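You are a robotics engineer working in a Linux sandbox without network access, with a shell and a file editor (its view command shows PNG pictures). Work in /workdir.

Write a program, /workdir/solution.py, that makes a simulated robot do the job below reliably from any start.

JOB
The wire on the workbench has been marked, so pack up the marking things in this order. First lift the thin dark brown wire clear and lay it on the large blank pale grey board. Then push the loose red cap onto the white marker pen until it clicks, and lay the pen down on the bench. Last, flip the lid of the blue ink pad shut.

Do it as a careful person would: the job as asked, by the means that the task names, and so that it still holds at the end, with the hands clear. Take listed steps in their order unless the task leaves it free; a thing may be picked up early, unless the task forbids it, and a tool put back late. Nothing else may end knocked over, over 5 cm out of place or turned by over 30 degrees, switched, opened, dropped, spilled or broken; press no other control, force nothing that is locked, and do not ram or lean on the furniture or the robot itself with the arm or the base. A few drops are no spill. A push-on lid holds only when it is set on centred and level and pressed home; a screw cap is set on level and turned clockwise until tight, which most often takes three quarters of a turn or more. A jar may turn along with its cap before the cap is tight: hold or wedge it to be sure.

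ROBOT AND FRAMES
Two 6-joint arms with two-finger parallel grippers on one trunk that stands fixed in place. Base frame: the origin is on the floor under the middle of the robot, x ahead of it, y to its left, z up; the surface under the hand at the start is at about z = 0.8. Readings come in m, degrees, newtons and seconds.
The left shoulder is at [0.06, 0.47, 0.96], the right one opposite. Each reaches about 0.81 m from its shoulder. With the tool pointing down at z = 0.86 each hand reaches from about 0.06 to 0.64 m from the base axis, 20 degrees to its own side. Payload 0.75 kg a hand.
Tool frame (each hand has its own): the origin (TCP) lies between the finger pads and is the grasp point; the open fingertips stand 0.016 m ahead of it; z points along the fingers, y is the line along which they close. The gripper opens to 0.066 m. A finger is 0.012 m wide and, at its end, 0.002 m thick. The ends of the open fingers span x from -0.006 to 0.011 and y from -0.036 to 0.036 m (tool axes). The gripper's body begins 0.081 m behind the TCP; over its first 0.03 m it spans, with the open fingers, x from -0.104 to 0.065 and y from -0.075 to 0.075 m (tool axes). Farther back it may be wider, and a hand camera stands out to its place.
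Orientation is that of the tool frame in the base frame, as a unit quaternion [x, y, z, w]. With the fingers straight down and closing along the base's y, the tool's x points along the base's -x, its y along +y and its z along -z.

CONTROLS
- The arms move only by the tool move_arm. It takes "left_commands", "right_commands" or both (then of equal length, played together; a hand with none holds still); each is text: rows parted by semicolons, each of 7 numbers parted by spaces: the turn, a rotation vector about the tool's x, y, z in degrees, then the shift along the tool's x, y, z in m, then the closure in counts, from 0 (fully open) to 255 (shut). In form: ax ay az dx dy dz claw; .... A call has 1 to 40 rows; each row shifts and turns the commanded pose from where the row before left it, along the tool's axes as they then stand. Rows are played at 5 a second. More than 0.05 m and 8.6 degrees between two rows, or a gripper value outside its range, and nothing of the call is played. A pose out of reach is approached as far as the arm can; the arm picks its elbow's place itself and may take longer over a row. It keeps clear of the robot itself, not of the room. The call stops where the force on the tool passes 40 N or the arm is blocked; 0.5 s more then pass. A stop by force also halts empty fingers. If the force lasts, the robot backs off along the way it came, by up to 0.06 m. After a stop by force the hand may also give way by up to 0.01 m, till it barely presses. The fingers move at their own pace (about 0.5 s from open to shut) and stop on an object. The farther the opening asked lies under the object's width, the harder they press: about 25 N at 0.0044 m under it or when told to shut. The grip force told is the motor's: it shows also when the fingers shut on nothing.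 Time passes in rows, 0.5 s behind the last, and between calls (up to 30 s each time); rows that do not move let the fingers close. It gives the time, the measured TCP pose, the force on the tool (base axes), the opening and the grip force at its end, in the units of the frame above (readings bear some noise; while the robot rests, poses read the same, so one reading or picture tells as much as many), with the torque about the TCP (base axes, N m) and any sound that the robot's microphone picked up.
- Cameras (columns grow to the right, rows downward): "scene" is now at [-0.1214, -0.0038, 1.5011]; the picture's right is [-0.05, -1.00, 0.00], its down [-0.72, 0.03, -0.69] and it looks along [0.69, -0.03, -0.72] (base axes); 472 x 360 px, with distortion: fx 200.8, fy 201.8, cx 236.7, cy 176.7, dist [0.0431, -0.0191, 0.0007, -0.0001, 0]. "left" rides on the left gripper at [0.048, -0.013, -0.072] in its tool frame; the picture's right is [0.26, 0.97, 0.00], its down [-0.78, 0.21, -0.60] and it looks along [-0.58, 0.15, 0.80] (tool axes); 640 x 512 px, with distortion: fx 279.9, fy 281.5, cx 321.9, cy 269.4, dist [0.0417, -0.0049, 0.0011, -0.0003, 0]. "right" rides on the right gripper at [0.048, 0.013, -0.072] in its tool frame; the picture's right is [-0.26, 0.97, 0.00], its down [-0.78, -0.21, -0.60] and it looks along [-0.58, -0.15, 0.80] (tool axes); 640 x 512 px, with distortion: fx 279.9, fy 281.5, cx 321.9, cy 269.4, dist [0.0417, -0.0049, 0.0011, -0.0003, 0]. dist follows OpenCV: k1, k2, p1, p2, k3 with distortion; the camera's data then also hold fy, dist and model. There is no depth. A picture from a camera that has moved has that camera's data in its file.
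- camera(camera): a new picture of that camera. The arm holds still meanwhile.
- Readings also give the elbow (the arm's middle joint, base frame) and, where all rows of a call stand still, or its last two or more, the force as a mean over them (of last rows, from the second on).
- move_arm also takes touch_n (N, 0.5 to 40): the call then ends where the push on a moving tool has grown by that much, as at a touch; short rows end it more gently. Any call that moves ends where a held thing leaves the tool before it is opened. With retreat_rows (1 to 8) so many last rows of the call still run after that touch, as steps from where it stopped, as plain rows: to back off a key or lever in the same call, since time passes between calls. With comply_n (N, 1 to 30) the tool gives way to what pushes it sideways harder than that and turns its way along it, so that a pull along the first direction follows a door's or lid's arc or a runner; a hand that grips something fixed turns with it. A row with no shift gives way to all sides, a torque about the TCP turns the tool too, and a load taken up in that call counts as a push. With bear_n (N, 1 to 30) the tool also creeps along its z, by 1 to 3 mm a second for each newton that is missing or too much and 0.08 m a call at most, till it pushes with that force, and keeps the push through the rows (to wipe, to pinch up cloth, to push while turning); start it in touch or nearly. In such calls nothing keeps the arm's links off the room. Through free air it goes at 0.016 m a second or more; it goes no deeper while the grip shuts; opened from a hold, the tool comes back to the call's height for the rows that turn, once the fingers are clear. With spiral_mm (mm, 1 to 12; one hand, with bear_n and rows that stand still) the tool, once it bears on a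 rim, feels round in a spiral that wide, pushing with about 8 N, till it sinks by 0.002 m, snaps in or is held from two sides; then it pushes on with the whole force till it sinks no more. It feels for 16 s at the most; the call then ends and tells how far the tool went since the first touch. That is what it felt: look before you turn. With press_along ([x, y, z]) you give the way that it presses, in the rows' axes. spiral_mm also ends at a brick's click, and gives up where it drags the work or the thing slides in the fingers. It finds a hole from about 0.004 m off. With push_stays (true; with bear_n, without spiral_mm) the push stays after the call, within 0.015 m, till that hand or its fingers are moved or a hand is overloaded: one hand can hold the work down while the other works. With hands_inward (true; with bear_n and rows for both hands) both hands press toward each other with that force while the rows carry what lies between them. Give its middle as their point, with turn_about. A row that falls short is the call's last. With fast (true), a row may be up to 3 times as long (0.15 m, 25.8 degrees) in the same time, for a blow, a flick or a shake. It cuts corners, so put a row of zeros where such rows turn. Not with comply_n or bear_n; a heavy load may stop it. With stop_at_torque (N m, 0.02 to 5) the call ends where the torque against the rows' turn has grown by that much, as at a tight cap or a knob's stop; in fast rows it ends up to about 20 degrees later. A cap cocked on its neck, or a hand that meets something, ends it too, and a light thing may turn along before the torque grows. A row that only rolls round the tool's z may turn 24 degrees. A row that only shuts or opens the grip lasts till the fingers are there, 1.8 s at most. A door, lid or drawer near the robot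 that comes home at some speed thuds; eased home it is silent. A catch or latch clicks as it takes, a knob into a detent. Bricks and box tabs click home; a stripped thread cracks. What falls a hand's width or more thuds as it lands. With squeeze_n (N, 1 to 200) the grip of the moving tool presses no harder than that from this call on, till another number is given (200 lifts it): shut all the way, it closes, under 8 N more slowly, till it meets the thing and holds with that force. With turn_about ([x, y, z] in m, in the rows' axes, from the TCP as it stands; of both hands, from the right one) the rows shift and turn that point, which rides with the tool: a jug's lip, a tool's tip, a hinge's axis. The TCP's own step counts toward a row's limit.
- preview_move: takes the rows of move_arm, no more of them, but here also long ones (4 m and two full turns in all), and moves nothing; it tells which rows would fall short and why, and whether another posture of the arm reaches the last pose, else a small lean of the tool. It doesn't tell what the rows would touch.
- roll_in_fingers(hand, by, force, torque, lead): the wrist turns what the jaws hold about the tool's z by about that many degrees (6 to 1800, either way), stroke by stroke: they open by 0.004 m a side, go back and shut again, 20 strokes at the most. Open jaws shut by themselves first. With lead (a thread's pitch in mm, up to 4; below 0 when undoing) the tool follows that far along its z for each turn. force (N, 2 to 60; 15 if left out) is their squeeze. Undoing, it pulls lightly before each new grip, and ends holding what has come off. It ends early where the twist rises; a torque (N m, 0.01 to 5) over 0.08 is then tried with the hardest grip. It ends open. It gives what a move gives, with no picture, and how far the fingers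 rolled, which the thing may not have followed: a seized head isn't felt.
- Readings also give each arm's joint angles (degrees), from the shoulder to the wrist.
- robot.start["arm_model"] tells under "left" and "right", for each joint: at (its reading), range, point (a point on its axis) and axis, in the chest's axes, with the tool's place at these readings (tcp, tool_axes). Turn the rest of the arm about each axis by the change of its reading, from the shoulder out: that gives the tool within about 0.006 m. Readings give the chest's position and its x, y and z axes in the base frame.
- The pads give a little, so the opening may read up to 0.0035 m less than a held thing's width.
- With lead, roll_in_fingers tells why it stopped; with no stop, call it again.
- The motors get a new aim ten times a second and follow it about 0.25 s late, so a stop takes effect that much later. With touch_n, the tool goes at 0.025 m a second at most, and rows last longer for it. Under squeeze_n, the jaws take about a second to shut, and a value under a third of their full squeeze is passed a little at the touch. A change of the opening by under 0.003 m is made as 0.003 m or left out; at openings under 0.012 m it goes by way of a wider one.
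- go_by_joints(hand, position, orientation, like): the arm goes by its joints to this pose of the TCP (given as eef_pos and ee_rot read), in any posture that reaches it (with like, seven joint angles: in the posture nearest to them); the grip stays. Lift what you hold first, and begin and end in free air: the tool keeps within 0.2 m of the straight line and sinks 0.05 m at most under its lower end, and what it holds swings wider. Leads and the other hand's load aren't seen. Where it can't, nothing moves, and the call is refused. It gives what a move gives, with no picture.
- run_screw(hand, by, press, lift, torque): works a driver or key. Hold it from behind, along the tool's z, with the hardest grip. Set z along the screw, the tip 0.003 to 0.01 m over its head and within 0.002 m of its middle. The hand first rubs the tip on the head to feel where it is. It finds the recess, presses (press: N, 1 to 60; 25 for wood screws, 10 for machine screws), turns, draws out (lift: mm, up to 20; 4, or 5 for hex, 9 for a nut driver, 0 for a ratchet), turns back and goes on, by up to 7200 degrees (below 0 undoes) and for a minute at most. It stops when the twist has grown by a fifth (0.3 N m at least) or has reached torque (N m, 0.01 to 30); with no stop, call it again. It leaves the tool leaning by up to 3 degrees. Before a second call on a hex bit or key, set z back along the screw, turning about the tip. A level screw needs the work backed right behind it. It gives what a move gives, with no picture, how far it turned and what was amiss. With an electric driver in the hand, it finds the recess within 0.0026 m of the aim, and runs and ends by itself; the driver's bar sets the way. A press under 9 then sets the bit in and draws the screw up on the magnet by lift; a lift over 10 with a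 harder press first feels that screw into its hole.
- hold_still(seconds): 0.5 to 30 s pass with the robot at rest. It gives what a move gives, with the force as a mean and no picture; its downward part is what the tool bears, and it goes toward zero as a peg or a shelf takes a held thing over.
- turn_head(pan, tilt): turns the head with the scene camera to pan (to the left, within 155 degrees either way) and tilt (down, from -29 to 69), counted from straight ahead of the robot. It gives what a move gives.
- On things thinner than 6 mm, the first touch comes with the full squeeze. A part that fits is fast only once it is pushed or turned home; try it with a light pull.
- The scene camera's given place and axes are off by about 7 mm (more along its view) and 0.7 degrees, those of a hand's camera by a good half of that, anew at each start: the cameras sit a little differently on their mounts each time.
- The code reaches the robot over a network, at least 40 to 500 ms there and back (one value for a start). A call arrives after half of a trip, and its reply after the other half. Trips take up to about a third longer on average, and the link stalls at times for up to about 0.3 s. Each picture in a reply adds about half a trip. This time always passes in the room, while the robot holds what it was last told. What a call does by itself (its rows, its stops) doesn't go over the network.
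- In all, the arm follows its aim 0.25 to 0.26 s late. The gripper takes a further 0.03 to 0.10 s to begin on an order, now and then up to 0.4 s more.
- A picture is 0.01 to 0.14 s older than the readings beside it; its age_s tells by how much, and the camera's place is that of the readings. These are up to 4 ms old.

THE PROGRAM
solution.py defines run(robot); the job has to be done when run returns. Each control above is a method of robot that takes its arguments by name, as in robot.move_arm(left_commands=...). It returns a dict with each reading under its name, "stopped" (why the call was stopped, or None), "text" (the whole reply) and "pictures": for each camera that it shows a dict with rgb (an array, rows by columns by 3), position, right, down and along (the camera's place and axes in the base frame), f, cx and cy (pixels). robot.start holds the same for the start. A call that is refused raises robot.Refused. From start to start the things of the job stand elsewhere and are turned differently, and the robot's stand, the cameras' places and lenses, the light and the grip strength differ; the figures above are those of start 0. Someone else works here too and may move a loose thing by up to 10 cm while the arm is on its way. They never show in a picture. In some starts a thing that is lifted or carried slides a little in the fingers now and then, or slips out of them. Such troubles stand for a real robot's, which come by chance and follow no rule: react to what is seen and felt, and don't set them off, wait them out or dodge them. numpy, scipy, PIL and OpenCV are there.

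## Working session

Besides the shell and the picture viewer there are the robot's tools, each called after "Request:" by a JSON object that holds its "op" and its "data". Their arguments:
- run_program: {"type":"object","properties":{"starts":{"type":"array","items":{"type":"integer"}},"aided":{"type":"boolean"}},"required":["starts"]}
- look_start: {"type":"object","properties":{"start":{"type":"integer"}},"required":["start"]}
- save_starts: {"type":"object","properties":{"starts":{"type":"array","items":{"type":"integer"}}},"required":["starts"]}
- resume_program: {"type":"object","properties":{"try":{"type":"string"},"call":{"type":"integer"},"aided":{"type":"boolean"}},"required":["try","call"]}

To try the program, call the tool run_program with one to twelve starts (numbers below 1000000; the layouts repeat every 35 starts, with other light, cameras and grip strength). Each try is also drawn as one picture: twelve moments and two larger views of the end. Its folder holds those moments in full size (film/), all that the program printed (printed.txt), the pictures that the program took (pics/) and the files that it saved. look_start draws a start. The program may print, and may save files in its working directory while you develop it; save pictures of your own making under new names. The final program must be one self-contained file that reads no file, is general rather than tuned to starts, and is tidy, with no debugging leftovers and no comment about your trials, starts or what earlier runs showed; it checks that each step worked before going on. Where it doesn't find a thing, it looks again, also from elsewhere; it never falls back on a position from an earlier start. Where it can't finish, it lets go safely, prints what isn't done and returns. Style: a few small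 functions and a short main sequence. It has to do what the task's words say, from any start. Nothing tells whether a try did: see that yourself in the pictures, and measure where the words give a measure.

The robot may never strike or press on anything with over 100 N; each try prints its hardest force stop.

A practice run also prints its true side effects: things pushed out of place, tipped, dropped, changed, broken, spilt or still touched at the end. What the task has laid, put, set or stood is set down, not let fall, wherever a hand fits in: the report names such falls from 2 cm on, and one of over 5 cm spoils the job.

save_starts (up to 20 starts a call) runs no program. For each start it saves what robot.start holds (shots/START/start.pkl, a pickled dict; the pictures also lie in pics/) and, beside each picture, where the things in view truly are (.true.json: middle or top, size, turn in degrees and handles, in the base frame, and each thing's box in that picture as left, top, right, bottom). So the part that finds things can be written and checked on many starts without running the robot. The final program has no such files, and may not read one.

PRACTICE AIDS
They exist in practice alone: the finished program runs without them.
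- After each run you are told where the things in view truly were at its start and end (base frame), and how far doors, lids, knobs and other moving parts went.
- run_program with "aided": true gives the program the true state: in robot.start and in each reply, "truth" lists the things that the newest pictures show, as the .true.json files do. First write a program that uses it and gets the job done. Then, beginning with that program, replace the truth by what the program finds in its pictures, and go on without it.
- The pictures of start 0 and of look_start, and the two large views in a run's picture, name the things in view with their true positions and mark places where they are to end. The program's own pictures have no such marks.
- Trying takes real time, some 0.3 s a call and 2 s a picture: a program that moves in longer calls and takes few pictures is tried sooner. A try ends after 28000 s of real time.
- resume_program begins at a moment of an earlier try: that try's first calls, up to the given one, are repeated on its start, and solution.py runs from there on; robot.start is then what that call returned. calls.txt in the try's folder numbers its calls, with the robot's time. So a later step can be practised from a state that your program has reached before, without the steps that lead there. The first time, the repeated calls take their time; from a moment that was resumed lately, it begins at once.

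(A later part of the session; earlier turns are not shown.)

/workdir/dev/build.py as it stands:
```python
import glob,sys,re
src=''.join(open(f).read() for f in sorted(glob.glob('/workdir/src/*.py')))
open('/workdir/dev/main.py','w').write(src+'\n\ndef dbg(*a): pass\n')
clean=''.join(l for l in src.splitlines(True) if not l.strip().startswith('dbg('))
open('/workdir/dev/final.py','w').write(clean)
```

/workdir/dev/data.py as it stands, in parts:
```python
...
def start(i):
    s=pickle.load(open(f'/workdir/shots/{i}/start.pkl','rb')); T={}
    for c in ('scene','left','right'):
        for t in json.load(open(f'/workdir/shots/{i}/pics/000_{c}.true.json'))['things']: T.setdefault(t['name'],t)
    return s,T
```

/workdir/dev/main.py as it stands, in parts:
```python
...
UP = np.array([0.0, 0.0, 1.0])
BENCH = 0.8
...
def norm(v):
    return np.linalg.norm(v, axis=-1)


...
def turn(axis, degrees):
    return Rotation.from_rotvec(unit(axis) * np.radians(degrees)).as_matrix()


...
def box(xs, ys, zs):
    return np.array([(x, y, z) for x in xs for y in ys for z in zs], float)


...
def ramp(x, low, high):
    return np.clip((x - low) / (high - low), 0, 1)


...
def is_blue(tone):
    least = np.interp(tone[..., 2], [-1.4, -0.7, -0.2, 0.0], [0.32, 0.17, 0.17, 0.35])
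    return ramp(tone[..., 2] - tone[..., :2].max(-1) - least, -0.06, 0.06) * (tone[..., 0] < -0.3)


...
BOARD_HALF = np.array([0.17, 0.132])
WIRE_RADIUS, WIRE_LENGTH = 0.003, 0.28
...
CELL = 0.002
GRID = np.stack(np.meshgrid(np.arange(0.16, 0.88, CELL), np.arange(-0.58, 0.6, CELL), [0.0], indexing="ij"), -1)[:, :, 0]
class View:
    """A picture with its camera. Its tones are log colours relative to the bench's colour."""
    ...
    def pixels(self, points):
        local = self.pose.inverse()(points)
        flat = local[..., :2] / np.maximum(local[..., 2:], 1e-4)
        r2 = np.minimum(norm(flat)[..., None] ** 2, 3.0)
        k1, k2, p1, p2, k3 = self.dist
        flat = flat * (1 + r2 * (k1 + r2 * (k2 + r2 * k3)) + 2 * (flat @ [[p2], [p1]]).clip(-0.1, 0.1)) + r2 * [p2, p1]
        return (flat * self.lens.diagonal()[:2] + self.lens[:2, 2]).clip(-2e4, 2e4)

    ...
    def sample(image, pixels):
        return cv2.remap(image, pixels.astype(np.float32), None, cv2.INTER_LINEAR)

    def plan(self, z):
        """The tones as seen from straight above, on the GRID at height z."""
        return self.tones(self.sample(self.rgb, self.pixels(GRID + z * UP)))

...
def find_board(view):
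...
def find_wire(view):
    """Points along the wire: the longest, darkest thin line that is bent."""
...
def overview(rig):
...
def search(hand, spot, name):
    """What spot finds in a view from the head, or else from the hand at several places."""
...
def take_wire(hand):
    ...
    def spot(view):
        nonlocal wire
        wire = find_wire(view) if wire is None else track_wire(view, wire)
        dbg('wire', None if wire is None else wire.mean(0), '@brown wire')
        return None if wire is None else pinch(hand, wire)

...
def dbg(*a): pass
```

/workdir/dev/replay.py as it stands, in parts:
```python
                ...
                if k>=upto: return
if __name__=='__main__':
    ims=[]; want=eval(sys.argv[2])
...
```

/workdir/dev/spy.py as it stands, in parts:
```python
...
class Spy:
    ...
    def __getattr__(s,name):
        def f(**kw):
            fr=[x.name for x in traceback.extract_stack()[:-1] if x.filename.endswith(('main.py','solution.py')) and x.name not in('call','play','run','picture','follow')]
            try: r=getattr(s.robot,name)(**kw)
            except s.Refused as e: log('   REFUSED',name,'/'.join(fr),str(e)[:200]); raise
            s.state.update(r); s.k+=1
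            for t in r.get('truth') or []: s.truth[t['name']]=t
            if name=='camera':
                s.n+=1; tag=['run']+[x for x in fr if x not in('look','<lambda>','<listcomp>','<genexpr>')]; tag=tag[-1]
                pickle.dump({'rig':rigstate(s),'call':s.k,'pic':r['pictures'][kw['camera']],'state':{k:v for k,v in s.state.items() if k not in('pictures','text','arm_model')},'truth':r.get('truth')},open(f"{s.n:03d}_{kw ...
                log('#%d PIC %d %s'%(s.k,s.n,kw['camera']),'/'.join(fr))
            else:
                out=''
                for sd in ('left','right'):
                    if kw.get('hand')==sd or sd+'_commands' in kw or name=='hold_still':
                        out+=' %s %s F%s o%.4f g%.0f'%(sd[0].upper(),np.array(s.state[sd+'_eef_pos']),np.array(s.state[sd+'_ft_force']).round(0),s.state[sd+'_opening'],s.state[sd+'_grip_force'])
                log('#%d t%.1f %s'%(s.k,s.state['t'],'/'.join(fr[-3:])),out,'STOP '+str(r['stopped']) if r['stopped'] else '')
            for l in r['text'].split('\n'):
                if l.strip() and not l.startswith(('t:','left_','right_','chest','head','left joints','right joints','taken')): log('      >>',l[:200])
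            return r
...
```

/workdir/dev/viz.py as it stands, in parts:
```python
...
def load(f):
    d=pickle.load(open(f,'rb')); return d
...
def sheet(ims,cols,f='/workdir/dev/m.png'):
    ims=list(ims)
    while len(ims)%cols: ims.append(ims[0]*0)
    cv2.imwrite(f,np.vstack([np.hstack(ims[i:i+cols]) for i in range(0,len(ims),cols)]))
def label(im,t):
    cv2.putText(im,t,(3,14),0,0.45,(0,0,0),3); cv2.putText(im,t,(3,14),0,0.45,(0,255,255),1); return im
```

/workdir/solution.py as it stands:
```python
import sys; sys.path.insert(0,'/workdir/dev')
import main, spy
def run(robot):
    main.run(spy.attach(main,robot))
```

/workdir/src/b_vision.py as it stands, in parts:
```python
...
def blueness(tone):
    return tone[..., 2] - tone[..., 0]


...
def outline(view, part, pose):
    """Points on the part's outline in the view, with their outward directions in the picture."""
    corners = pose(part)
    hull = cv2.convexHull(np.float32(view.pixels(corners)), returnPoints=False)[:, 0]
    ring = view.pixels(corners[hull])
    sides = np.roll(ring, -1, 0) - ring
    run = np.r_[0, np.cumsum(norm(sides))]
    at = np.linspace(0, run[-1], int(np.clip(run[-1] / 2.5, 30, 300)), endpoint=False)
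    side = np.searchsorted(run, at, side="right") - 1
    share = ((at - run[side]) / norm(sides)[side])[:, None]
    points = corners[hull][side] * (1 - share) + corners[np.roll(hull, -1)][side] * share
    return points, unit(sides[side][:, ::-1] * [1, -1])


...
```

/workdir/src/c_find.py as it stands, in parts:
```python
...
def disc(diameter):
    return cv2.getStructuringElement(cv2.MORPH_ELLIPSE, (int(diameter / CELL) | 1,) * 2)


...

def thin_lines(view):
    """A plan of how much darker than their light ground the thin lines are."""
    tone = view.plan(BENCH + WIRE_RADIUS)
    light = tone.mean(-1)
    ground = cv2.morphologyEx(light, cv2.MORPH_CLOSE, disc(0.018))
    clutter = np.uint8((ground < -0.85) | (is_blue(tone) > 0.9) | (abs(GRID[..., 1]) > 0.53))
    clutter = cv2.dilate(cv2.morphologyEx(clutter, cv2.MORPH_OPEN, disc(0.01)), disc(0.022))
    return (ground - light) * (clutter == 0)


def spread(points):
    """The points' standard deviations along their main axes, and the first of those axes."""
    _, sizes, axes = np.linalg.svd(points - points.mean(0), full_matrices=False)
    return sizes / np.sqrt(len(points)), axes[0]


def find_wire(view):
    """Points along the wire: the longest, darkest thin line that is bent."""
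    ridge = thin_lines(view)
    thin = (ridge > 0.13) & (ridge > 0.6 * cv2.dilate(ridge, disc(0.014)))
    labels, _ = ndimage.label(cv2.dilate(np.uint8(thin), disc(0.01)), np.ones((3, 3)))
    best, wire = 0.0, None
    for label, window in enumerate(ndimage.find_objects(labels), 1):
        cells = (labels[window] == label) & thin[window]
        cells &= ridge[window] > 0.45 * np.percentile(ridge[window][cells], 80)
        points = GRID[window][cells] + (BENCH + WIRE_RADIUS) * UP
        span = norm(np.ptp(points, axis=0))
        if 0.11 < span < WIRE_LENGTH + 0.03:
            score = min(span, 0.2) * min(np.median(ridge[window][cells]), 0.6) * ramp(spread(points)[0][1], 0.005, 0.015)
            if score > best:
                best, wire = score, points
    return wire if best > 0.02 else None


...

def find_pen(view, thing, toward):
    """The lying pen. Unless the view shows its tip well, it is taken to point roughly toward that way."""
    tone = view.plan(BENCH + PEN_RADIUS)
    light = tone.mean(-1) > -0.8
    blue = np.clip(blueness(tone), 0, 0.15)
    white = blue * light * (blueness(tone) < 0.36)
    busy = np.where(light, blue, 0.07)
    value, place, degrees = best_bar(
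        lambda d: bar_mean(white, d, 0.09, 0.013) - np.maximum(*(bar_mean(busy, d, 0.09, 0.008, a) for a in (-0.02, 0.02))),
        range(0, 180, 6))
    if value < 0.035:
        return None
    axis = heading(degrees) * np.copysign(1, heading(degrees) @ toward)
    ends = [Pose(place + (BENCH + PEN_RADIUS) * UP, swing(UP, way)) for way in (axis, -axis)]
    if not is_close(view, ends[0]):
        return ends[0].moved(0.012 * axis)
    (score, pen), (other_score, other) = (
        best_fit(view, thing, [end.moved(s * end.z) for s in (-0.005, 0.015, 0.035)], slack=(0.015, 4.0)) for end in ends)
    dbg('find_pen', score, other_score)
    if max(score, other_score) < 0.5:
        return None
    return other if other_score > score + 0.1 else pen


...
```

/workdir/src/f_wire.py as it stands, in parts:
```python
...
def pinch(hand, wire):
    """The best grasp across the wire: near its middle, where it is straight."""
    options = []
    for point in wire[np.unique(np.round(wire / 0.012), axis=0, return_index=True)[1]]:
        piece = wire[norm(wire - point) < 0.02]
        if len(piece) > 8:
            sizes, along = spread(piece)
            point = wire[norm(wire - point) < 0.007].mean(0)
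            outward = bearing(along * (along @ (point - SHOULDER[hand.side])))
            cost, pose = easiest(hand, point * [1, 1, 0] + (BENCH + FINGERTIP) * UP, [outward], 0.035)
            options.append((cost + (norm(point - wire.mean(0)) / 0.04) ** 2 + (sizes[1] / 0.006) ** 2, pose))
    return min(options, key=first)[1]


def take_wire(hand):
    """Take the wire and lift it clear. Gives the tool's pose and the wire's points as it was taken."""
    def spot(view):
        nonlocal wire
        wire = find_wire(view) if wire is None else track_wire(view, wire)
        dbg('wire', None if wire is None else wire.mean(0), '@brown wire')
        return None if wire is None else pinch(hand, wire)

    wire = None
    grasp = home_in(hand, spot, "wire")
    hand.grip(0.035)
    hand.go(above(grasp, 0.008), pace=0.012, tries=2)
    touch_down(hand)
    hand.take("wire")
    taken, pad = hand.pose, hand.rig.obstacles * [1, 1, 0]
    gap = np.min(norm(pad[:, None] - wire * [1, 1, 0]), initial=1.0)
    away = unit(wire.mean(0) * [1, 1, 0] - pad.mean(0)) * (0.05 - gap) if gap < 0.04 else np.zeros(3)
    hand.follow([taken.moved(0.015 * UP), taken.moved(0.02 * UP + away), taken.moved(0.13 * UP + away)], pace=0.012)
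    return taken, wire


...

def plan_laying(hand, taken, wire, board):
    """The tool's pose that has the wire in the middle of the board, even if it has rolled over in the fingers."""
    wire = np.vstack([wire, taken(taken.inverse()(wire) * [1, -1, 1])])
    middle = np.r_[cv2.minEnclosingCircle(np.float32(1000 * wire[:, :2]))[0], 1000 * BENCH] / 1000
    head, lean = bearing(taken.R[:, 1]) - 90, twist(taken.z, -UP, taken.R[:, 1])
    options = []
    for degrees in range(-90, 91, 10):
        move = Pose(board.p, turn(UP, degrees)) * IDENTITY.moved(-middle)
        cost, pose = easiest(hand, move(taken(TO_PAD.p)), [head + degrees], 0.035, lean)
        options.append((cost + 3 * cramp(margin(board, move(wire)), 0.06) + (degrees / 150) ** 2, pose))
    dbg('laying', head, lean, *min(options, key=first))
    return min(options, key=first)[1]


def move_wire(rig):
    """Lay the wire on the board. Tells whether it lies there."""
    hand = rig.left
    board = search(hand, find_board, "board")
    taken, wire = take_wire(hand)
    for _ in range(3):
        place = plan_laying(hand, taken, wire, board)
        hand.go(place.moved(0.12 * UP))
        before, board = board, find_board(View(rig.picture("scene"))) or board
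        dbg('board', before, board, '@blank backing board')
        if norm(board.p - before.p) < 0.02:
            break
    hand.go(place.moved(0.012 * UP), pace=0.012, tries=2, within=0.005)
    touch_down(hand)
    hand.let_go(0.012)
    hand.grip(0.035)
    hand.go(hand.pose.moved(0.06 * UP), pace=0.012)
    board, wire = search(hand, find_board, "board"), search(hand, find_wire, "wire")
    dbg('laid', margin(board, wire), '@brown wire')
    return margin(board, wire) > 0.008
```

View /workdir/dev/m.png

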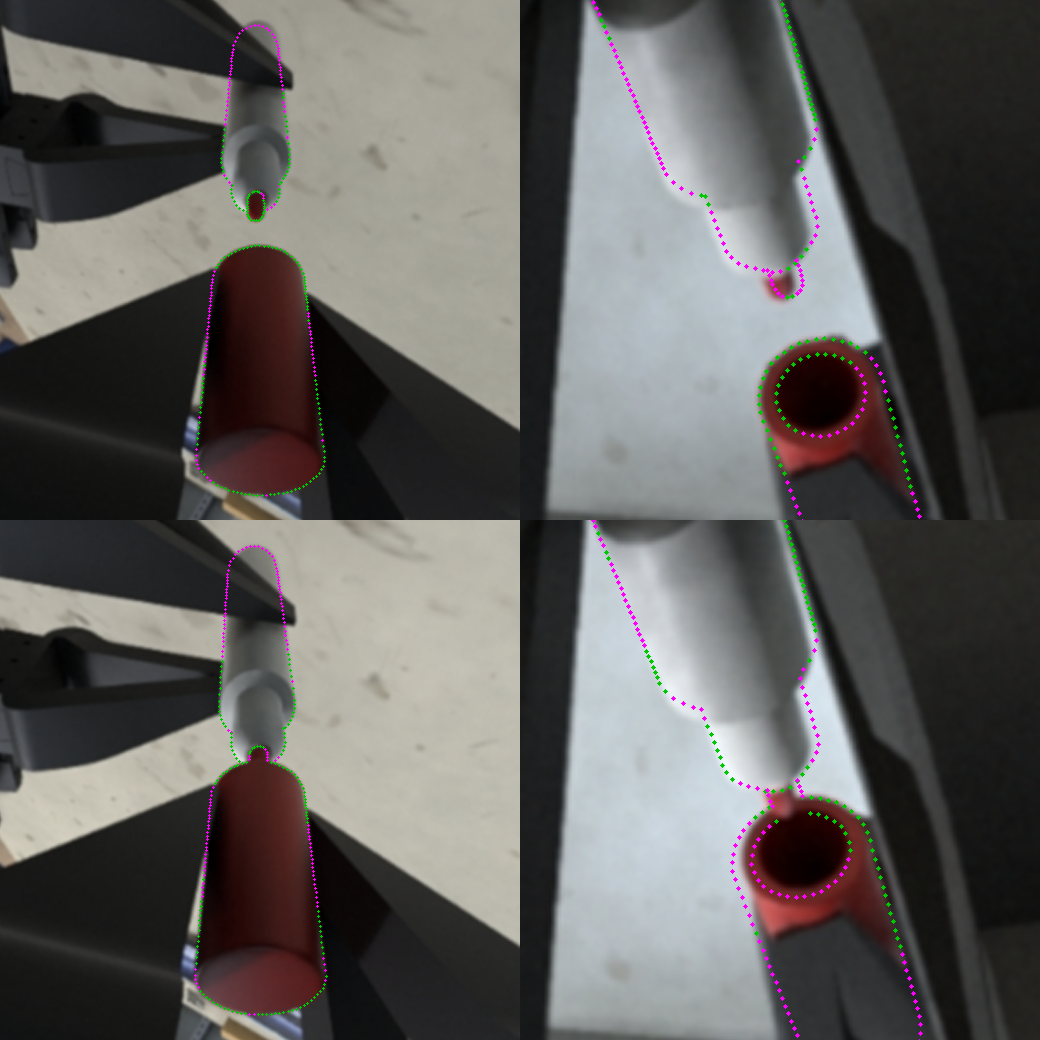

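```bash
cd /workdir; grep -l spiral runs/*/solution.py; grep -h "spiral" runs/0{09,10,11,12}*/solution.py | cut -c1-200; grep -h -i "spiral\|felt" runs/0{09,10,11,12}*/log.txt | head -5 | cut -c1-250; cd runs/016_start45; grep "both\|line_up \[\|slide_on \[" log.txt | cut -c1-100; cd ../016_start63; grep "laid\|\* wire\|laying\|board" log.txt | cut -c1-130 | head -30
```

```text
    * both [[0.72, 0.76], [0.54, 0.35]] [p[-0.0158  0.0055 -0.1341] z[0.009 0.058 0.998]]
    * line_up [17.  -6.8 -5.5] 52.8000 tilt 3.3384
    * both [[0.79, 0.31], [0.4, 0.35]] [p[-0.004   0.0039 -0.1011] z[-0.007 -0.013  1.   ]]
    * line_up [ 4.4 -2.6 -1.6] 20.1000 tilt 0.8548
    * both [[0.75, 0.59], [0.46, 0.35]] [p[ 0.0007 -0.0029 -0.1049] z[0.014 0.02  1.   ]]
    * line_up [-1.8  1.   0.7] 23.9000 tilt 1.4198
    * both [[0.82, 0.22], [0.32, 0.42]] [p[-0.0021  0.0027 -0.0865] z[ 0.028 -0.003  1.   ]]
    * line_up [ 2.1  1.1 -0.8] 5.5000 tilt 1.6172
    * both [[0.77, 0.29], [0.27, 0.41]] [p[-0.0025 -0.001  -0.085 ] z[0.028 0.013 1.   ]]
    * line_up [ 0.2 -0.7 -0.1] 4.0000 tilt 1.7711
    * slide_on [ 0.9  0.7 -0.3] -4.3000
    * slide_on [-0.9 -1.7  0.2] -10.0000
    * slide_on [-0.8 -1.2  0.3] -10.9000
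    * slide_on [-0.8 -1.2  0.3] -11.6000
    * both [[0.76, 0.51], [0.31, 0.39]] [p[-0.0021 -0.0082 -0.0984] z[0.015 0.048 0.999]]
    * line_up [-3.2 -3.   1. ] 17.7000 tilt 2.8557
    * both [[0.8, 0.34], [0.23, 0.42]] [p[ 0.     -0.0004 -0.0887] z[0.009 0.017 1.   ]]
    * line_up [ 0.4  1.  -0.1] 7.7000 tilt 1.0986
    * slide_on [-0.3  0.2  0.1] -2.8000
    * slide_on [-0.4 -0.4  0.1] -8.3000
    * slide_on [-0.2  0.3  0.1] -9.5000
    * slide_on [-0.1  0.5  0. ] -10.0000
    * both [[0.78, 0.45], [0.11, 0.38]] [p[-0.0036 -0.0038 -0.0952] z[0.023 0.04  0.999]]
    * line_up [ 0.2 -1.9 -0.2] 14.3000 tilt 2.6503
    * both [[0.79, 0.19], [0.3, 0.43]] [p[-0.0018  0.001  -0.0873] z[0.027 0.003 1.   ]]
    * line_up [ 1.   0.6 -0.4] 6.3000 tilt 1.5503
    * slide_on [-0.5 -0.4  0.2] -4.2000
    * slide_on [ 0.1 -1.8 -0.1] -8.9000
    * slide_on [-0.  -0.7 -0. ] -14.0000
    * wire None {}
    * wire [0.2567 0.4238 0.803 ] {}
    * wire None {}
    * wire [ 0.5352 -0.0182  0.803 ] {}
    * wire [ 0.5192 -0.0242  0.803 ] {}
    * wire [ 0.5192 -0.0222  0.803 ] {}
    * laying -46.6957 30.3381 0.5116 [p[0.6147 0.2946 0.8223] z[ 0.378 -0.19  -0.906]]
    * board [p[0.636 0.284 0.803] z[0. 0. 1.]] [p[0.634 0.284 0.803] z[0. 0. 1.]] {}
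    * laid -0.0089 {}
    * wire None {}
    * wire [0.673  0.2836 0.803 ] {}
    * wire [0.635  0.2996 0.803 ] {}
    * wire [0.635  0.2956 0.803 ] {}
    * laying -20.0942 10.9968 1.3658 [p[0.6253 0.2791 0.8236] z[ 0.322  0.382 -0.866]]
    * board [p[0.636 0.292 0.803] z[0. 0. 1.]] [p[0.636 0.284 0.803] z[0. 0. 1.]] {}
    * laid -0.0101 {}
    * wire None {}
    * wire [0.66   0.2808 0.803 ] {}
    * wire [0.642  0.3048 0.803 ] {}
    * wire [0.632  0.2968 0.803 ] {}
    * laying 48.0983 20.1092 0.9196 [p[0.6147 0.2634 0.8265] z[ 0.264  0.424 -0.866]]
    * board [p[0.63  0.288 0.803] z[0. 0. 1.]] [p[0.634 0.284 0.803] z[0. 0. 1.]] {}
    * laid 0.0052 {}
    * wire None {}
    * wire [0.6432 0.2586 0.803 ] {}
    * wire [0.6292 0.2826 0.803 ] {}
    * wire [0.6212 0.2746 0.803 ] {}
    * wire [0.6192 0.2766 0.803 ] {}
    * laying 54.3121 20.3001 0.7235 [p[0.6087 0.261  0.8267] z[ 0.292  0.406 -0.866]]
    * board [p[0.628 0.288 0.803] z[0. 0. 1.]] [p[0.63  0.288 0.803] z[0. 0. 1.]] {}
```

```bash
cd /workdir/dev; ls ../runs/016_start63 | grep scene | head -12 | tr '\n' ' '; cat > t_wire.py <<'E'
from viz import *; import glob,sys
fs=sys.argv[1:]
ims=[]
for f in fs:
    d=load(f); v=View(d['pic'])
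    rgb=v.sample(v.rgb,v.pixels(GRID+(BENCH+WIRE_RADIUS)*UP))[...,::-1].clip(0,255).astype(np.uint8).copy()
    w=find_wire(v); b=find_board(v); cell=lambda w: np.round((w[:,:2]-GRID[0,0,:2])/CELL).astype(int)
    if w is not None: ij=cell(w[::3]); rgb[ij[:,0],ij[:,1]]=(0,255,0)
    if b is not None: cv2.polylines(rgb,[cell(b(np.array([[1,1,0],[1,-1,0],[-1,-1,0],[-1,1,0]])*np.r_[BOARD_HALF,0]))[:,::-1].astype(np.int32)],True,(0,0,255),1)
    ims.append(label(np.ascontiguousarray(rgb[::-1,::-1][:,:400]),f[12:]))
sheet(ims,3)
E
python3 t_wire.py ../runs/016_start63/00[789]_scene* ../runs/016_start63/01[4-6]_scene* ../runs/016_start37/00[789]_scene*
```

```text
003_scene_overview.pkl 004_scene_overview.pkl 007_scene_overview.pkl 010_scene_move_wire.pkl 011_scene_overview.pkl 012_scene_overview.pkl 014_scene_overview.pkl 015_scene_overview.pkl 019_scene_move_wire.pkl 020_scene_overview.pkl 021_scene_overview.pkl 023_scene_overview.pkl 
```

View /workdir/dev/m.png

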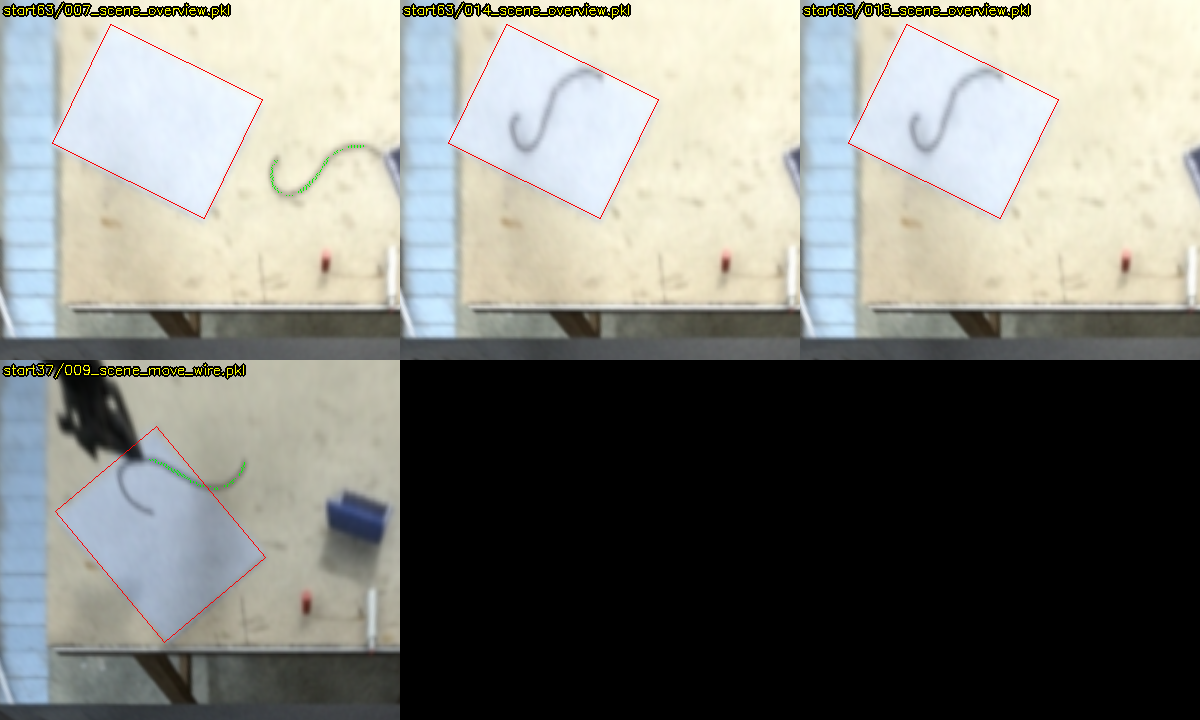

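```bash
cd /workdir; python3 - <<'E'
p='src/c_find.py'; s=open(p).read()
a=s.index('def thin_lines'); b=s.index('def spread')
s=s[:a]+'''def thin_lines(view):
    """A plan of how much darker than their light ground the thin lines are."""
    tone = view.plan(BENCH + WIRE_RADIUS)
    light = tone.mean(-1)
    ground = cv2.morphologyEx(light, cv2.MORPH_CLOSE, disc(0.022))
    clutter = np.uint8((ground < -0.85) | (is_blue(tone) > 0.9) | (abs(GRID[..., 1]) > 0.53))
    clutter = cv2.dilate(cv2.morphologyEx(clutter, cv2.MORPH_OPEN, disc(0.01)), disc(0.018))
    return (ground - light) * (clutter == 0), ground


'''+s[b:]
a=s.index('def find_wire'); b=s.index('def find_pen')
s=s[:a]+'''def thinned(points):
    """One point for each few millimetres."""
    _, cell = np.unique(np.round(points / 0.006), axis=0, return_inverse=True)
    return np.array([points[cell.ravel() == k].mean(0) for k in range(cell.max() + 1)])


def pieces(ridge, least):
    """The connected lines that are at least that dark, each as a mask."""
    crests = (ridge > least) & (ridge > 0.7 * cv2.dilate(ridge, disc(0.014)))
    labels, count = ndimage.label(cv2.dilate(np.uint8(crests), disc(0.01)), np.ones((3, 3)))
    return [crests & (labels == k) for k in np.nonzero(np.bincount(labels[crests]) > 15)[0]]


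def find_wire(view):
    """Points along the wire: the longest, darkest thin line that is bent and lies on a light ground."""
    ridge, ground = thin_lines(view)
    options = [(0.015, None)]
    for least in 0.08, 0.14, 0.25, 0.4:
        for cells in pieces(ridge, least):
            darkness = np.median(ridge[cells])
            points = GRID[cells & (ridge > 0.45 * darkness)] + (BENCH + WIRE_RADIUS) * UP
            span, bend = norm(np.ptp(points, axis=0)), spread(points)[0][1]
            if 0.11 < span < WIRE_LENGTH and least > 0.25 * min(darkness, 1) and np.median(ground[cells]) > -0.35:
                options.append((span * min(darkness, 0.5) ** 0.5 * 0.4 * ramp(bend, 0.005, 0.013), thinned(points)))
                dbg('wire?', least, points.mean(0), span, darkness, bend, np.median(ground[cells]), options[-1][0])
    return max(options, key=first)[1]


def track_wire(view, wire):
    """The wire's points moved a little, onto the parts of it that the view shows, and any new parts."""
    ridge, _ = thin_lines(view)
    lines = cv2.GaussianBlur(np.float32(ramp(ridge, 0.25, 0.6)), (0, 0), 0.003 / CELL)
    shifts = box(*[np.arange(-0.04, 0.041, CELL)] * 2, [0])[:, None]
    options = []
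    for degrees in range(-12, 13, 3):
        places = (wire - wire.mean(0)) @ turn(UP, degrees).T + wire.mean(0) + shifts
        scores = view.sample(lines, (places - GRID[0, 0])[..., 1::-1] / CELL).mean(1)
        options.append((scores.max(), places[scores.argmax()]))
    score, moved = max(options, key=first)
    dbg('track', score, moved.mean(0) - wire.mean(0))
    if score < 0.2:
        return None
    for cells in pieces(ridge, 0.5):
        points = thinned(GRID[cells] + (BENCH + WIRE_RADIUS) * UP)
        gaps = norm(points[:, None] - moved).min(1)
        if np.sum(gaps < 0.004) > 5:
            moved = np.vstack([moved, points[gaps > 0.012]])
    return moved


'''+s[b:]
open(p,'w').write(s)
E
cd dev; python3 build.py; cat > t_w2.py <<'E'
from viz import *; from data import *; import glob,time
out=[]
M.dbg=lambda *a: out.append(a) if a[0]=='wire?' else None
def rep(v,tag,true=None):
    out.clear(); w=find_wire(v)
    if w is None: return tag+':none'
    best=max(out,key=lambda a:a[-1]); others=[a[-1] for a in out if norm(a[2]-best[2])>.06]
    return '%s:%s%.0f/%.0f/%.0f'%(tag,'' if true is None else 'e%.0f '%(1000*norm(w.mean(0)-true)),1000*best[3],1000*best[-1],1000*max(others,default=0))
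if __name__=='__main__':
  print(' | '.join(rep(View(s['pictures']['scene']),str(i),T['brown wire']['centre']) for i in range(35) for s,T in [start(i)]))
  for r in sorted(glob.glob('../runs/016*')):
    print(r[8:],' | '.join(rep(View(load(f)['pic']),f.split('/')[-1][:5]) for f in sorted(glob.glob(r+'/*overview.pkl')+glob.glob(r+'/*search.pkl'))[:14]))
E
python3 t_w2.py
```

```text
0:e9 241/52/19 | 1:e8 245/61/22 | 2:e250 143/21/0 | 3:e9 237/47/2 | 4:e549 193/29/28 | 5:none | 6:e18 244/66/57 | 7:e59 136/29/0 | 8:e73 111/24/0 | 9:e4 239/58/41 | 10:e32 202/42/0 | 11:e9 240/41/0 | 12:e14 239/46/0 | 13:none | 14:none | 15:e5 240/47/0 | 16:e35 138/30/0 | 17:e18 242/46/0 | 18:none | 19:e231 140/31/8 | 20:e14 234/62/25 | 21:none | 22:e61 140/30/22 | 23:e9 236/42/3 | 24:e255 274/41/31 | 25:e37 176/39/35 | 26:e10 239/53/0 | 27:e2 235/53/4 | 28:e170 139/37/23 | 29:e10 244/51/19 | 30:e25 242/45/0 | 31:none | 32:e10 237/41/0 | 33:e11 230/50/10 | 34:e11 235/45/17
016_start37 003_s:217/36/0 | 004_s:216/36/0 | 005_l:none | 006_l:156/44/40 | 010_s:237/41/0 | 011_s:237/41/0 | 012_s:237/41/0 | 016_s:122/21/0 | 026_s:237/41/0 | 028_s:238/41/0 | 029_s:238/42/0
016_start45 003_s:240/49/25 | 004_s:242/49/17 | 008_s:228/51/18 | 009_s:228/51/0 | 010_s:228/51/22 | 014_s:155/34/19 | 036_s:228/51/7 | 038_s:228/51/34 | 039_s:228/51/28
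016_start50 004_s:237/48/2 | 005_s:239/49/4 | 009_s:229/54/5 | 010_s:229/54/5 | 011_s:229/54/5 | 015_s:229/54/0 | 027_s:229/54/4 | 029_s:231/54/0 | 030_s:229/54/0
016_start51 003_s:237/46/0 | 004_s:235/46/0 | 007_s:234/46/0 | 008_s:234/46/0 | 012_s:222/49/0 | 013_s:222/49/0 | 014_s:222/49/0 | 018_s:222/49/0
016_start60 003_s:181/34/29 | 004_s:180/33/29 | 008_s:239/44/28 | 009_s:240/44/28 | 010_s:239/43/29 | 014_s:140/29/26 | 026_s:239/43/0 | 028_s:239/43/29 | 029_s:239/43/28
016_start63 003_s:240/41/0 | 004_s:240/41/0 | 005_l:262/45/0 | 007_s:238/41/0 | 011_s:201/32/22 | 012_s:239/38/22 | 013_l:245/69/29 | 014_s:239/38/22 | 015_s:239/38/22 | 016_l:245/69/32 | 020_s:234/38/21 | 021_s:233/38/22 | 022_l:249/70/31 | 023_s:234/38/22
```

```bash
cd /workdir/dev; cat > t_w3.py <<'E'
from viz import *; from data import *; import glob
def pic(v,tag):
    rgb=v.sample(v.rgb,v.pixels(GRID+(BENCH+WIRE_RADIUS)*UP))[...,::-1].clip(0,255).astype(np.uint8).copy()
    ridge,ground=thin_lines(v); w=find_wire(v)
    for cells in pieces(ridge,.08):
        if norm(np.ptp(GRID[cells],axis=0))>.11: rgb[cells]=(255,0,255)
    if w is not None: ij=np.round((w[:,:2]-GRID[0,0,:2])/CELL).astype(int); [cv2.circle(rgb,(int(j),int(i)),2,(0,200,0),-1) for i,j in ij]
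    return label(cv2.resize(np.ascontiguousarray(rgb[::-1,::-1]),None,fx=.68,fy=.68,interpolation=cv2.INTER_AREA),tag)
import sys
sheet([pic(View(start(int(a))[0]['pictures']['scene']),a) if a.isdigit() else pic(View(load(glob.glob('../runs/'+a+'*.pkl')[0])['pic']),a) for a in sys.argv[1:]],3)
E
python3 t_w3.py 6 9 25 016_start60/003 016_start45/038 016_start63/011 016_start63/005 016_start37/006 016_start63/013
```

```text
(no output)
```

View /workdir/dev/m.png

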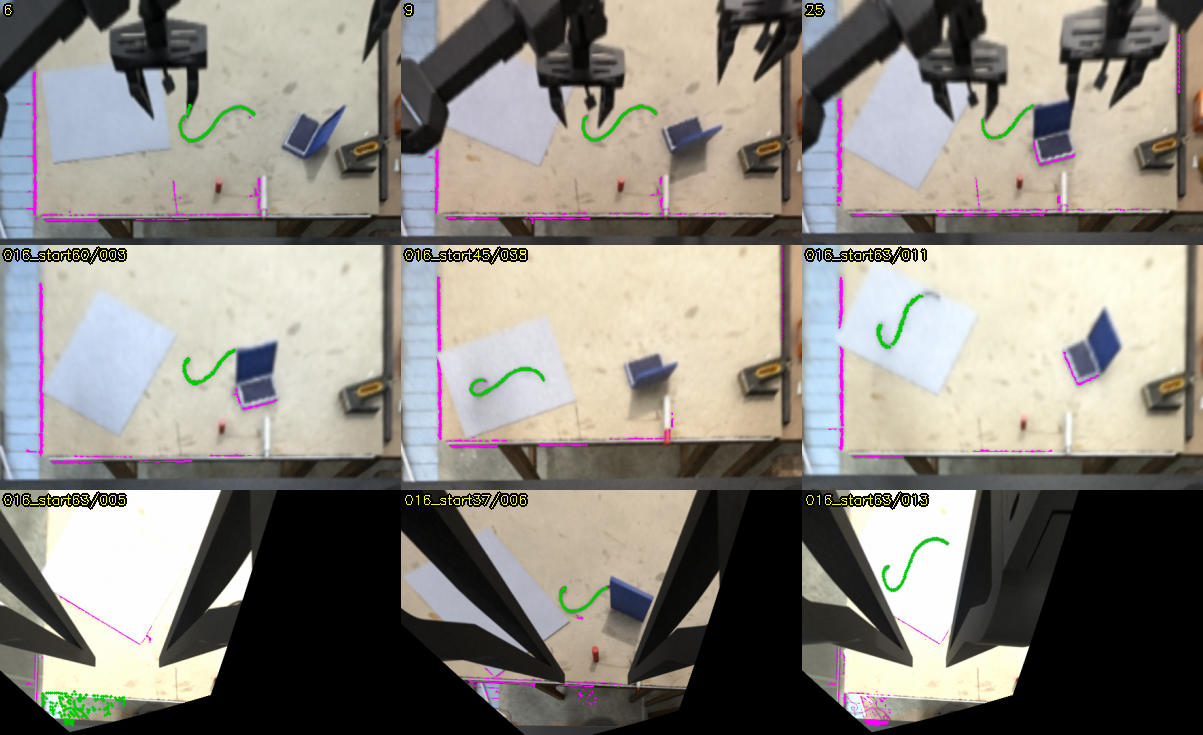

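```bash
cd /workdir; python3 - <<'E'
p='src/c_find.py'; s=open(p).read()
s=s.replace('''    """A plan of how much darker than their light ground the thin lines are."""''','''    """Plans of how much darker than their light ground the thin lines are, and of where bench or board is bare."""''')
s=s.replace("    return (ground - light) * (clutter == 0), ground\n","    return (ground - light) * (clutter == 0), (light > -0.4) & (abs(blueness(tone) - 0.1) < 0.27)\n")
a=s.index('def find_wire'); b=s.index('def track_wire')
s=s[:a]+'''def find_wire(view):
    """Points along the wire: the longest, darkest thin line that is bent and has bare ground on both sides."""
    ridge, bare = thin_lines(view)
    options = [(0.035, None)]
    for least in 0.08, 0.14, 0.25, 0.4:
        for cells in pieces(ridge, least):
            darkness = np.median(ridge[cells])
            points = thinned(GRID[cells & (ridge > 0.45 * darkness)] + (BENCH + WIRE_RADIUS) * UP)
            span, away = norm(np.ptp(points, axis=0)), cv2.distanceTransform(np.uint8(~cells), cv2.DIST_L2, 3) * CELL
            if 0.11 < span < WIRE_LENGTH and len(points) < 600 * span and least > 0.25 * min(darkness, 1):
                alone = ramp(bare[(away > 0.008) & (away < 0.02)].mean(), 0.6, 0.85)
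                options.append((span * min(darkness, 0.5) ** 0.5 * ramp(spread(points)[0][1], 0.005, 0.013) * alone, points))
                dbg('wire?', least, points.mean(0), span, darkness, len(points), alone, options[-1][0])
    return max(options, key=first)[1]


'''+s[b:]
open(p,'w').write(s)
p='src/b_vision.py'; s=open(p).read()
s=s.replace('''    run = np.r_[0, np.cumsum(norm(sides))]
''','''    lengths = norm(sides) + 1e-9
    run = np.r_[0, np.cumsum(lengths)]
''').replace("((at - run[side]) / norm(sides)[side])","((at - run[side]) / lengths[side])")
open(p,'w').write(s)
p='src/f_wire.py'; s=open(p).read()
s=s.replace('''    """Take the wire and lift it clear. Gives the tool's pose and the wire's points as it was taken."""
    def spot(view):
        nonlocal wire
        wire = find_wire(view) if wire is None else track_wire(view, wire)
''','''    """Take the wire and lift it clear.

    Gives the tool's pose and the wire's points as it was taken, and how far from there it seemed to be from afar.
    """
    def spot(view):
        nonlocal wire, from_afar
        if wire is None:
            wire = from_afar = find_wire(view)
        else:
            wire = track_wire(view, wire)
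''')
s=s.replace("    wire = None\n    grasp","    wire = from_afar = None\n    grasp")
s=s.replace("    return taken, wire\n","    return taken, wire, (from_afar - wire[:len(from_afar)]).mean(0)\n")
s=s.replace("    taken, wire = take_wire(hand)\n","    taken, wire, error = take_wire(hand)\n")
s=s.replace("plan_laying(hand, taken, wire, board)\n        hand","plan_laying(hand, taken, wire, board.moved(-0.7 * error.clip(-0.025, 0.025)))\n        hand")
s=s.replace("if len(piece) > 8:","if len(piece) > 4:")
open(p,'w').write(s)
E
cd dev; python3 build.py; python3 t_w2.py | cut -c1-900; grep -n "^#1[12][0-9] " ../runs/016_start51/log.txt | cut -c1-90 | sed -n '8,20p'
```

```text
0:e9 236/127/7 | 1:e8 243/150/35 | 2:none | 3:e9 235/118/8 | 4:e51 137/68/0 | 5:none | 6:e18 243/163/37 | 7:e59 133/70/0 | 8:none | 9:e4 237/143/39 | 10:e32 202/102/0 | 11:e9 236/102/0 | 12:e14 236/113/0 | 13:none | 14:none | 15:e5 237/115/0 | 16:e43 119/66/0 | 17:e18 242/116/0 | 18:none | 19:e231 137/50/22 | 20:e14 232/154/16 | 21:none | 22:e61 137/75/29 | 23:e9 234/105/7 | 24:e49 115/76/2 | 25:e37 175/97/40 | 26:e10 236/132/0 | 27:e2 233/132/12 | 28:e170 137/49/30 | 29:e10 242/127/30 | 30:e25 240/112/0 | 31:none | 32:e10 235/101/0 | 33:e11 229/129/34 | 34:e11 233/112/27
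016_start37 003_s:216/89/0 | 004_s:214/90/0 | 005_l:none | 006_l:153/108/0 | 010_s:236/102/0 | 011_s:236/102/0 | 012_s:236/102/0 | 016_s:120/51/0 | 026_s:237/102/0 | 028_s:236/103/0 | 029_s:236/103/0
016_start45 003_s:236/121/15 | 004_s:236/120/5 | 008_s:227/127/4 | 009_s:228/127/0 | 010_s:228/126/4 | 014_s:153/84/6 | 036_s:228/127/0 | 038_s:228/126/13 | 039_s:228/128/13
016_start50 004_s:236/120/0 | 005_s:237/121/9 | 009_s:229/136/14 | 010_s:229/135/10 | 011_s:229/135/13 | 015_s:229/135/0 | 027_s:229/135/8 | 029_s:229/135/0 | 030_s:229/135/0
016_start51 003_s:235/113/0 | 004_s:233/113/0 | 007_s:230/113/0 | 008_s:230/113/0 | 012_s:220/121/0 | 013_s:220/121/0 | 014_s:220/121/0 | 018_s:220/121/0
016_start60 003_s:179/84/51 | 004_s:180/83/51 | 008_s:237/108/48 | 009_s:237/108/52 | 010_s:237/107/49 | 014_s:135/62/52 | 026_s:237/108/0 | 028_s:237/107/52 | 029_s:237/107/50
016_start63 003_s:239/102/0 | 004_s:239/103/0 | 005_l:149/49/0 | 007_s:236/101/0 | 011_s:200/79/27 | 012_s:238/93/29 | 013_l:243/172/14 | 014_s:238/94/28 | 015_s:238/94/28 | 016_l:243/172/0 | 020_s:231/93/26 | 021_s:231/94/28 | 022_l:246/174/27 | 023_s:230/94/27
195:#117 t168.3 line_up/steer/go  L [0.4218 0.0745 1.0035] F[-8. 10. -3.] o0.0163 g33 
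197:#118 t169.4 line_up/steer/go  L [0.4221 0.0733 1.0043] F[-0.  1.  4.] o0.0163 g33 
199:#119 PIC 30 left attempt/cap_pen/line_up/look
200:#120 PIC 31 right attempt/cap_pen/line_up/look
207:#121 t171.5 slide_on/steer/go  L [0.4229 0.0716 0.997 ] F[-7.  8.  0.] o0.0163 g33 
209:#122 t172.6 slide_on/steer/go  L [0.4246 0.0684 0.9958] F[-1.  3.  5.] o0.0163 g33 
211:#123 t173.8 slide_on/steer/go  L [0.4245 0.0675 0.9944] F[-6.  8.  0.] o0.0163 g33 
213:#124 t174.8 slide_on/steer/go  L [0.4242 0.067  0.9936] F[-4.  7.  1.] o0.0163 g33 
215:#125 t175.8 slide_on/steer/go  L [0.4241 0.0669 0.9935] F[-0.  2.  2.] o0.0163 g33 
217:#126 t176.9 slide_on/steer/go  L [0.4241 0.067  0.9933] F[ 1. -1.  4.] o0.0163 g33 
219:#127 t178.0 slide_on/steer/go  L [0.4243 0.0684 0.9924] F[-5.  8. -1.] o0.0163 g32 
221:#128 t179.0 slide_on/steer/go  L [0.4241 0.0684 0.9923] F[-5.  7. -2.] o0.0163 g33 
223:#129 t180.2 cap_pen/slide_on/go  L [0.4234 0.0663 0.9894] F[-6.  7.  1.] o0.0163 g33 
```

```bash
cd /workdir; ls; ls dev src runs; wc -l src/*.py; cat solution.py; cat dev/build.py
```

```text
dev
pics
runs
shots
solution.py
src
start0
dev:
__pycache__
build.py
data.py
final.py
fing.py
full.py
lib.py
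m.png
main.py
mont.py
pnp0.py
replay.py
spy.py
summ.py
t_back.py
t_cp.py
t_dims.py
t_find.py
t_fing2.py
t_fing3.py
t_pad.py
t_padmask.py
t_sight.py
t_w2.py
t_w3.py
t_wire.py
viz.py

runs:
003_start0
004_start3
005_start3
005_start5
006_start1
006_start9
007_start22
007_start3
007_start8
008_start22
008_start3
008_start8
009_start8
010_start3
011_start3
012_start3
013_start3
014_start1
015_start1
015_start11
015_start9
016_start37
016_start45
016_start50
016_start51
016_start60
016_start63

src:
a_core.py
b_vision.py
c_find.py
d_hand.py
e_take.py
f_wire.py
g_cap.py
h_lid.py
  101 src/a_core.py
  211 src/b_vision.py
  208 src/c_find.py
  167 src/d_hand.py
   93 src/e_take.py
   84 src/f_wire.py
  245 src/g_cap.py
   91 src/h_lid.py
 1200 total
import sys; sys.path.insert(0,'/workdir/dev')
import main, spy
def run(robot):
    main.run(spy.attach(main,robot))
import glob,sys,re
src=''.join(open(f).read() for f in sorted(glob.glob('/workdir/src/*.py')))
open('/workdir/dev/main.py','w').write(src+'\n\ndef dbg(*a): pass\n')
clean=''.join(l for l in src.splitlines(True) if not l.strip().startswith('dbg('))
open('/workdir/dev/final.py','w').write(clean)
```

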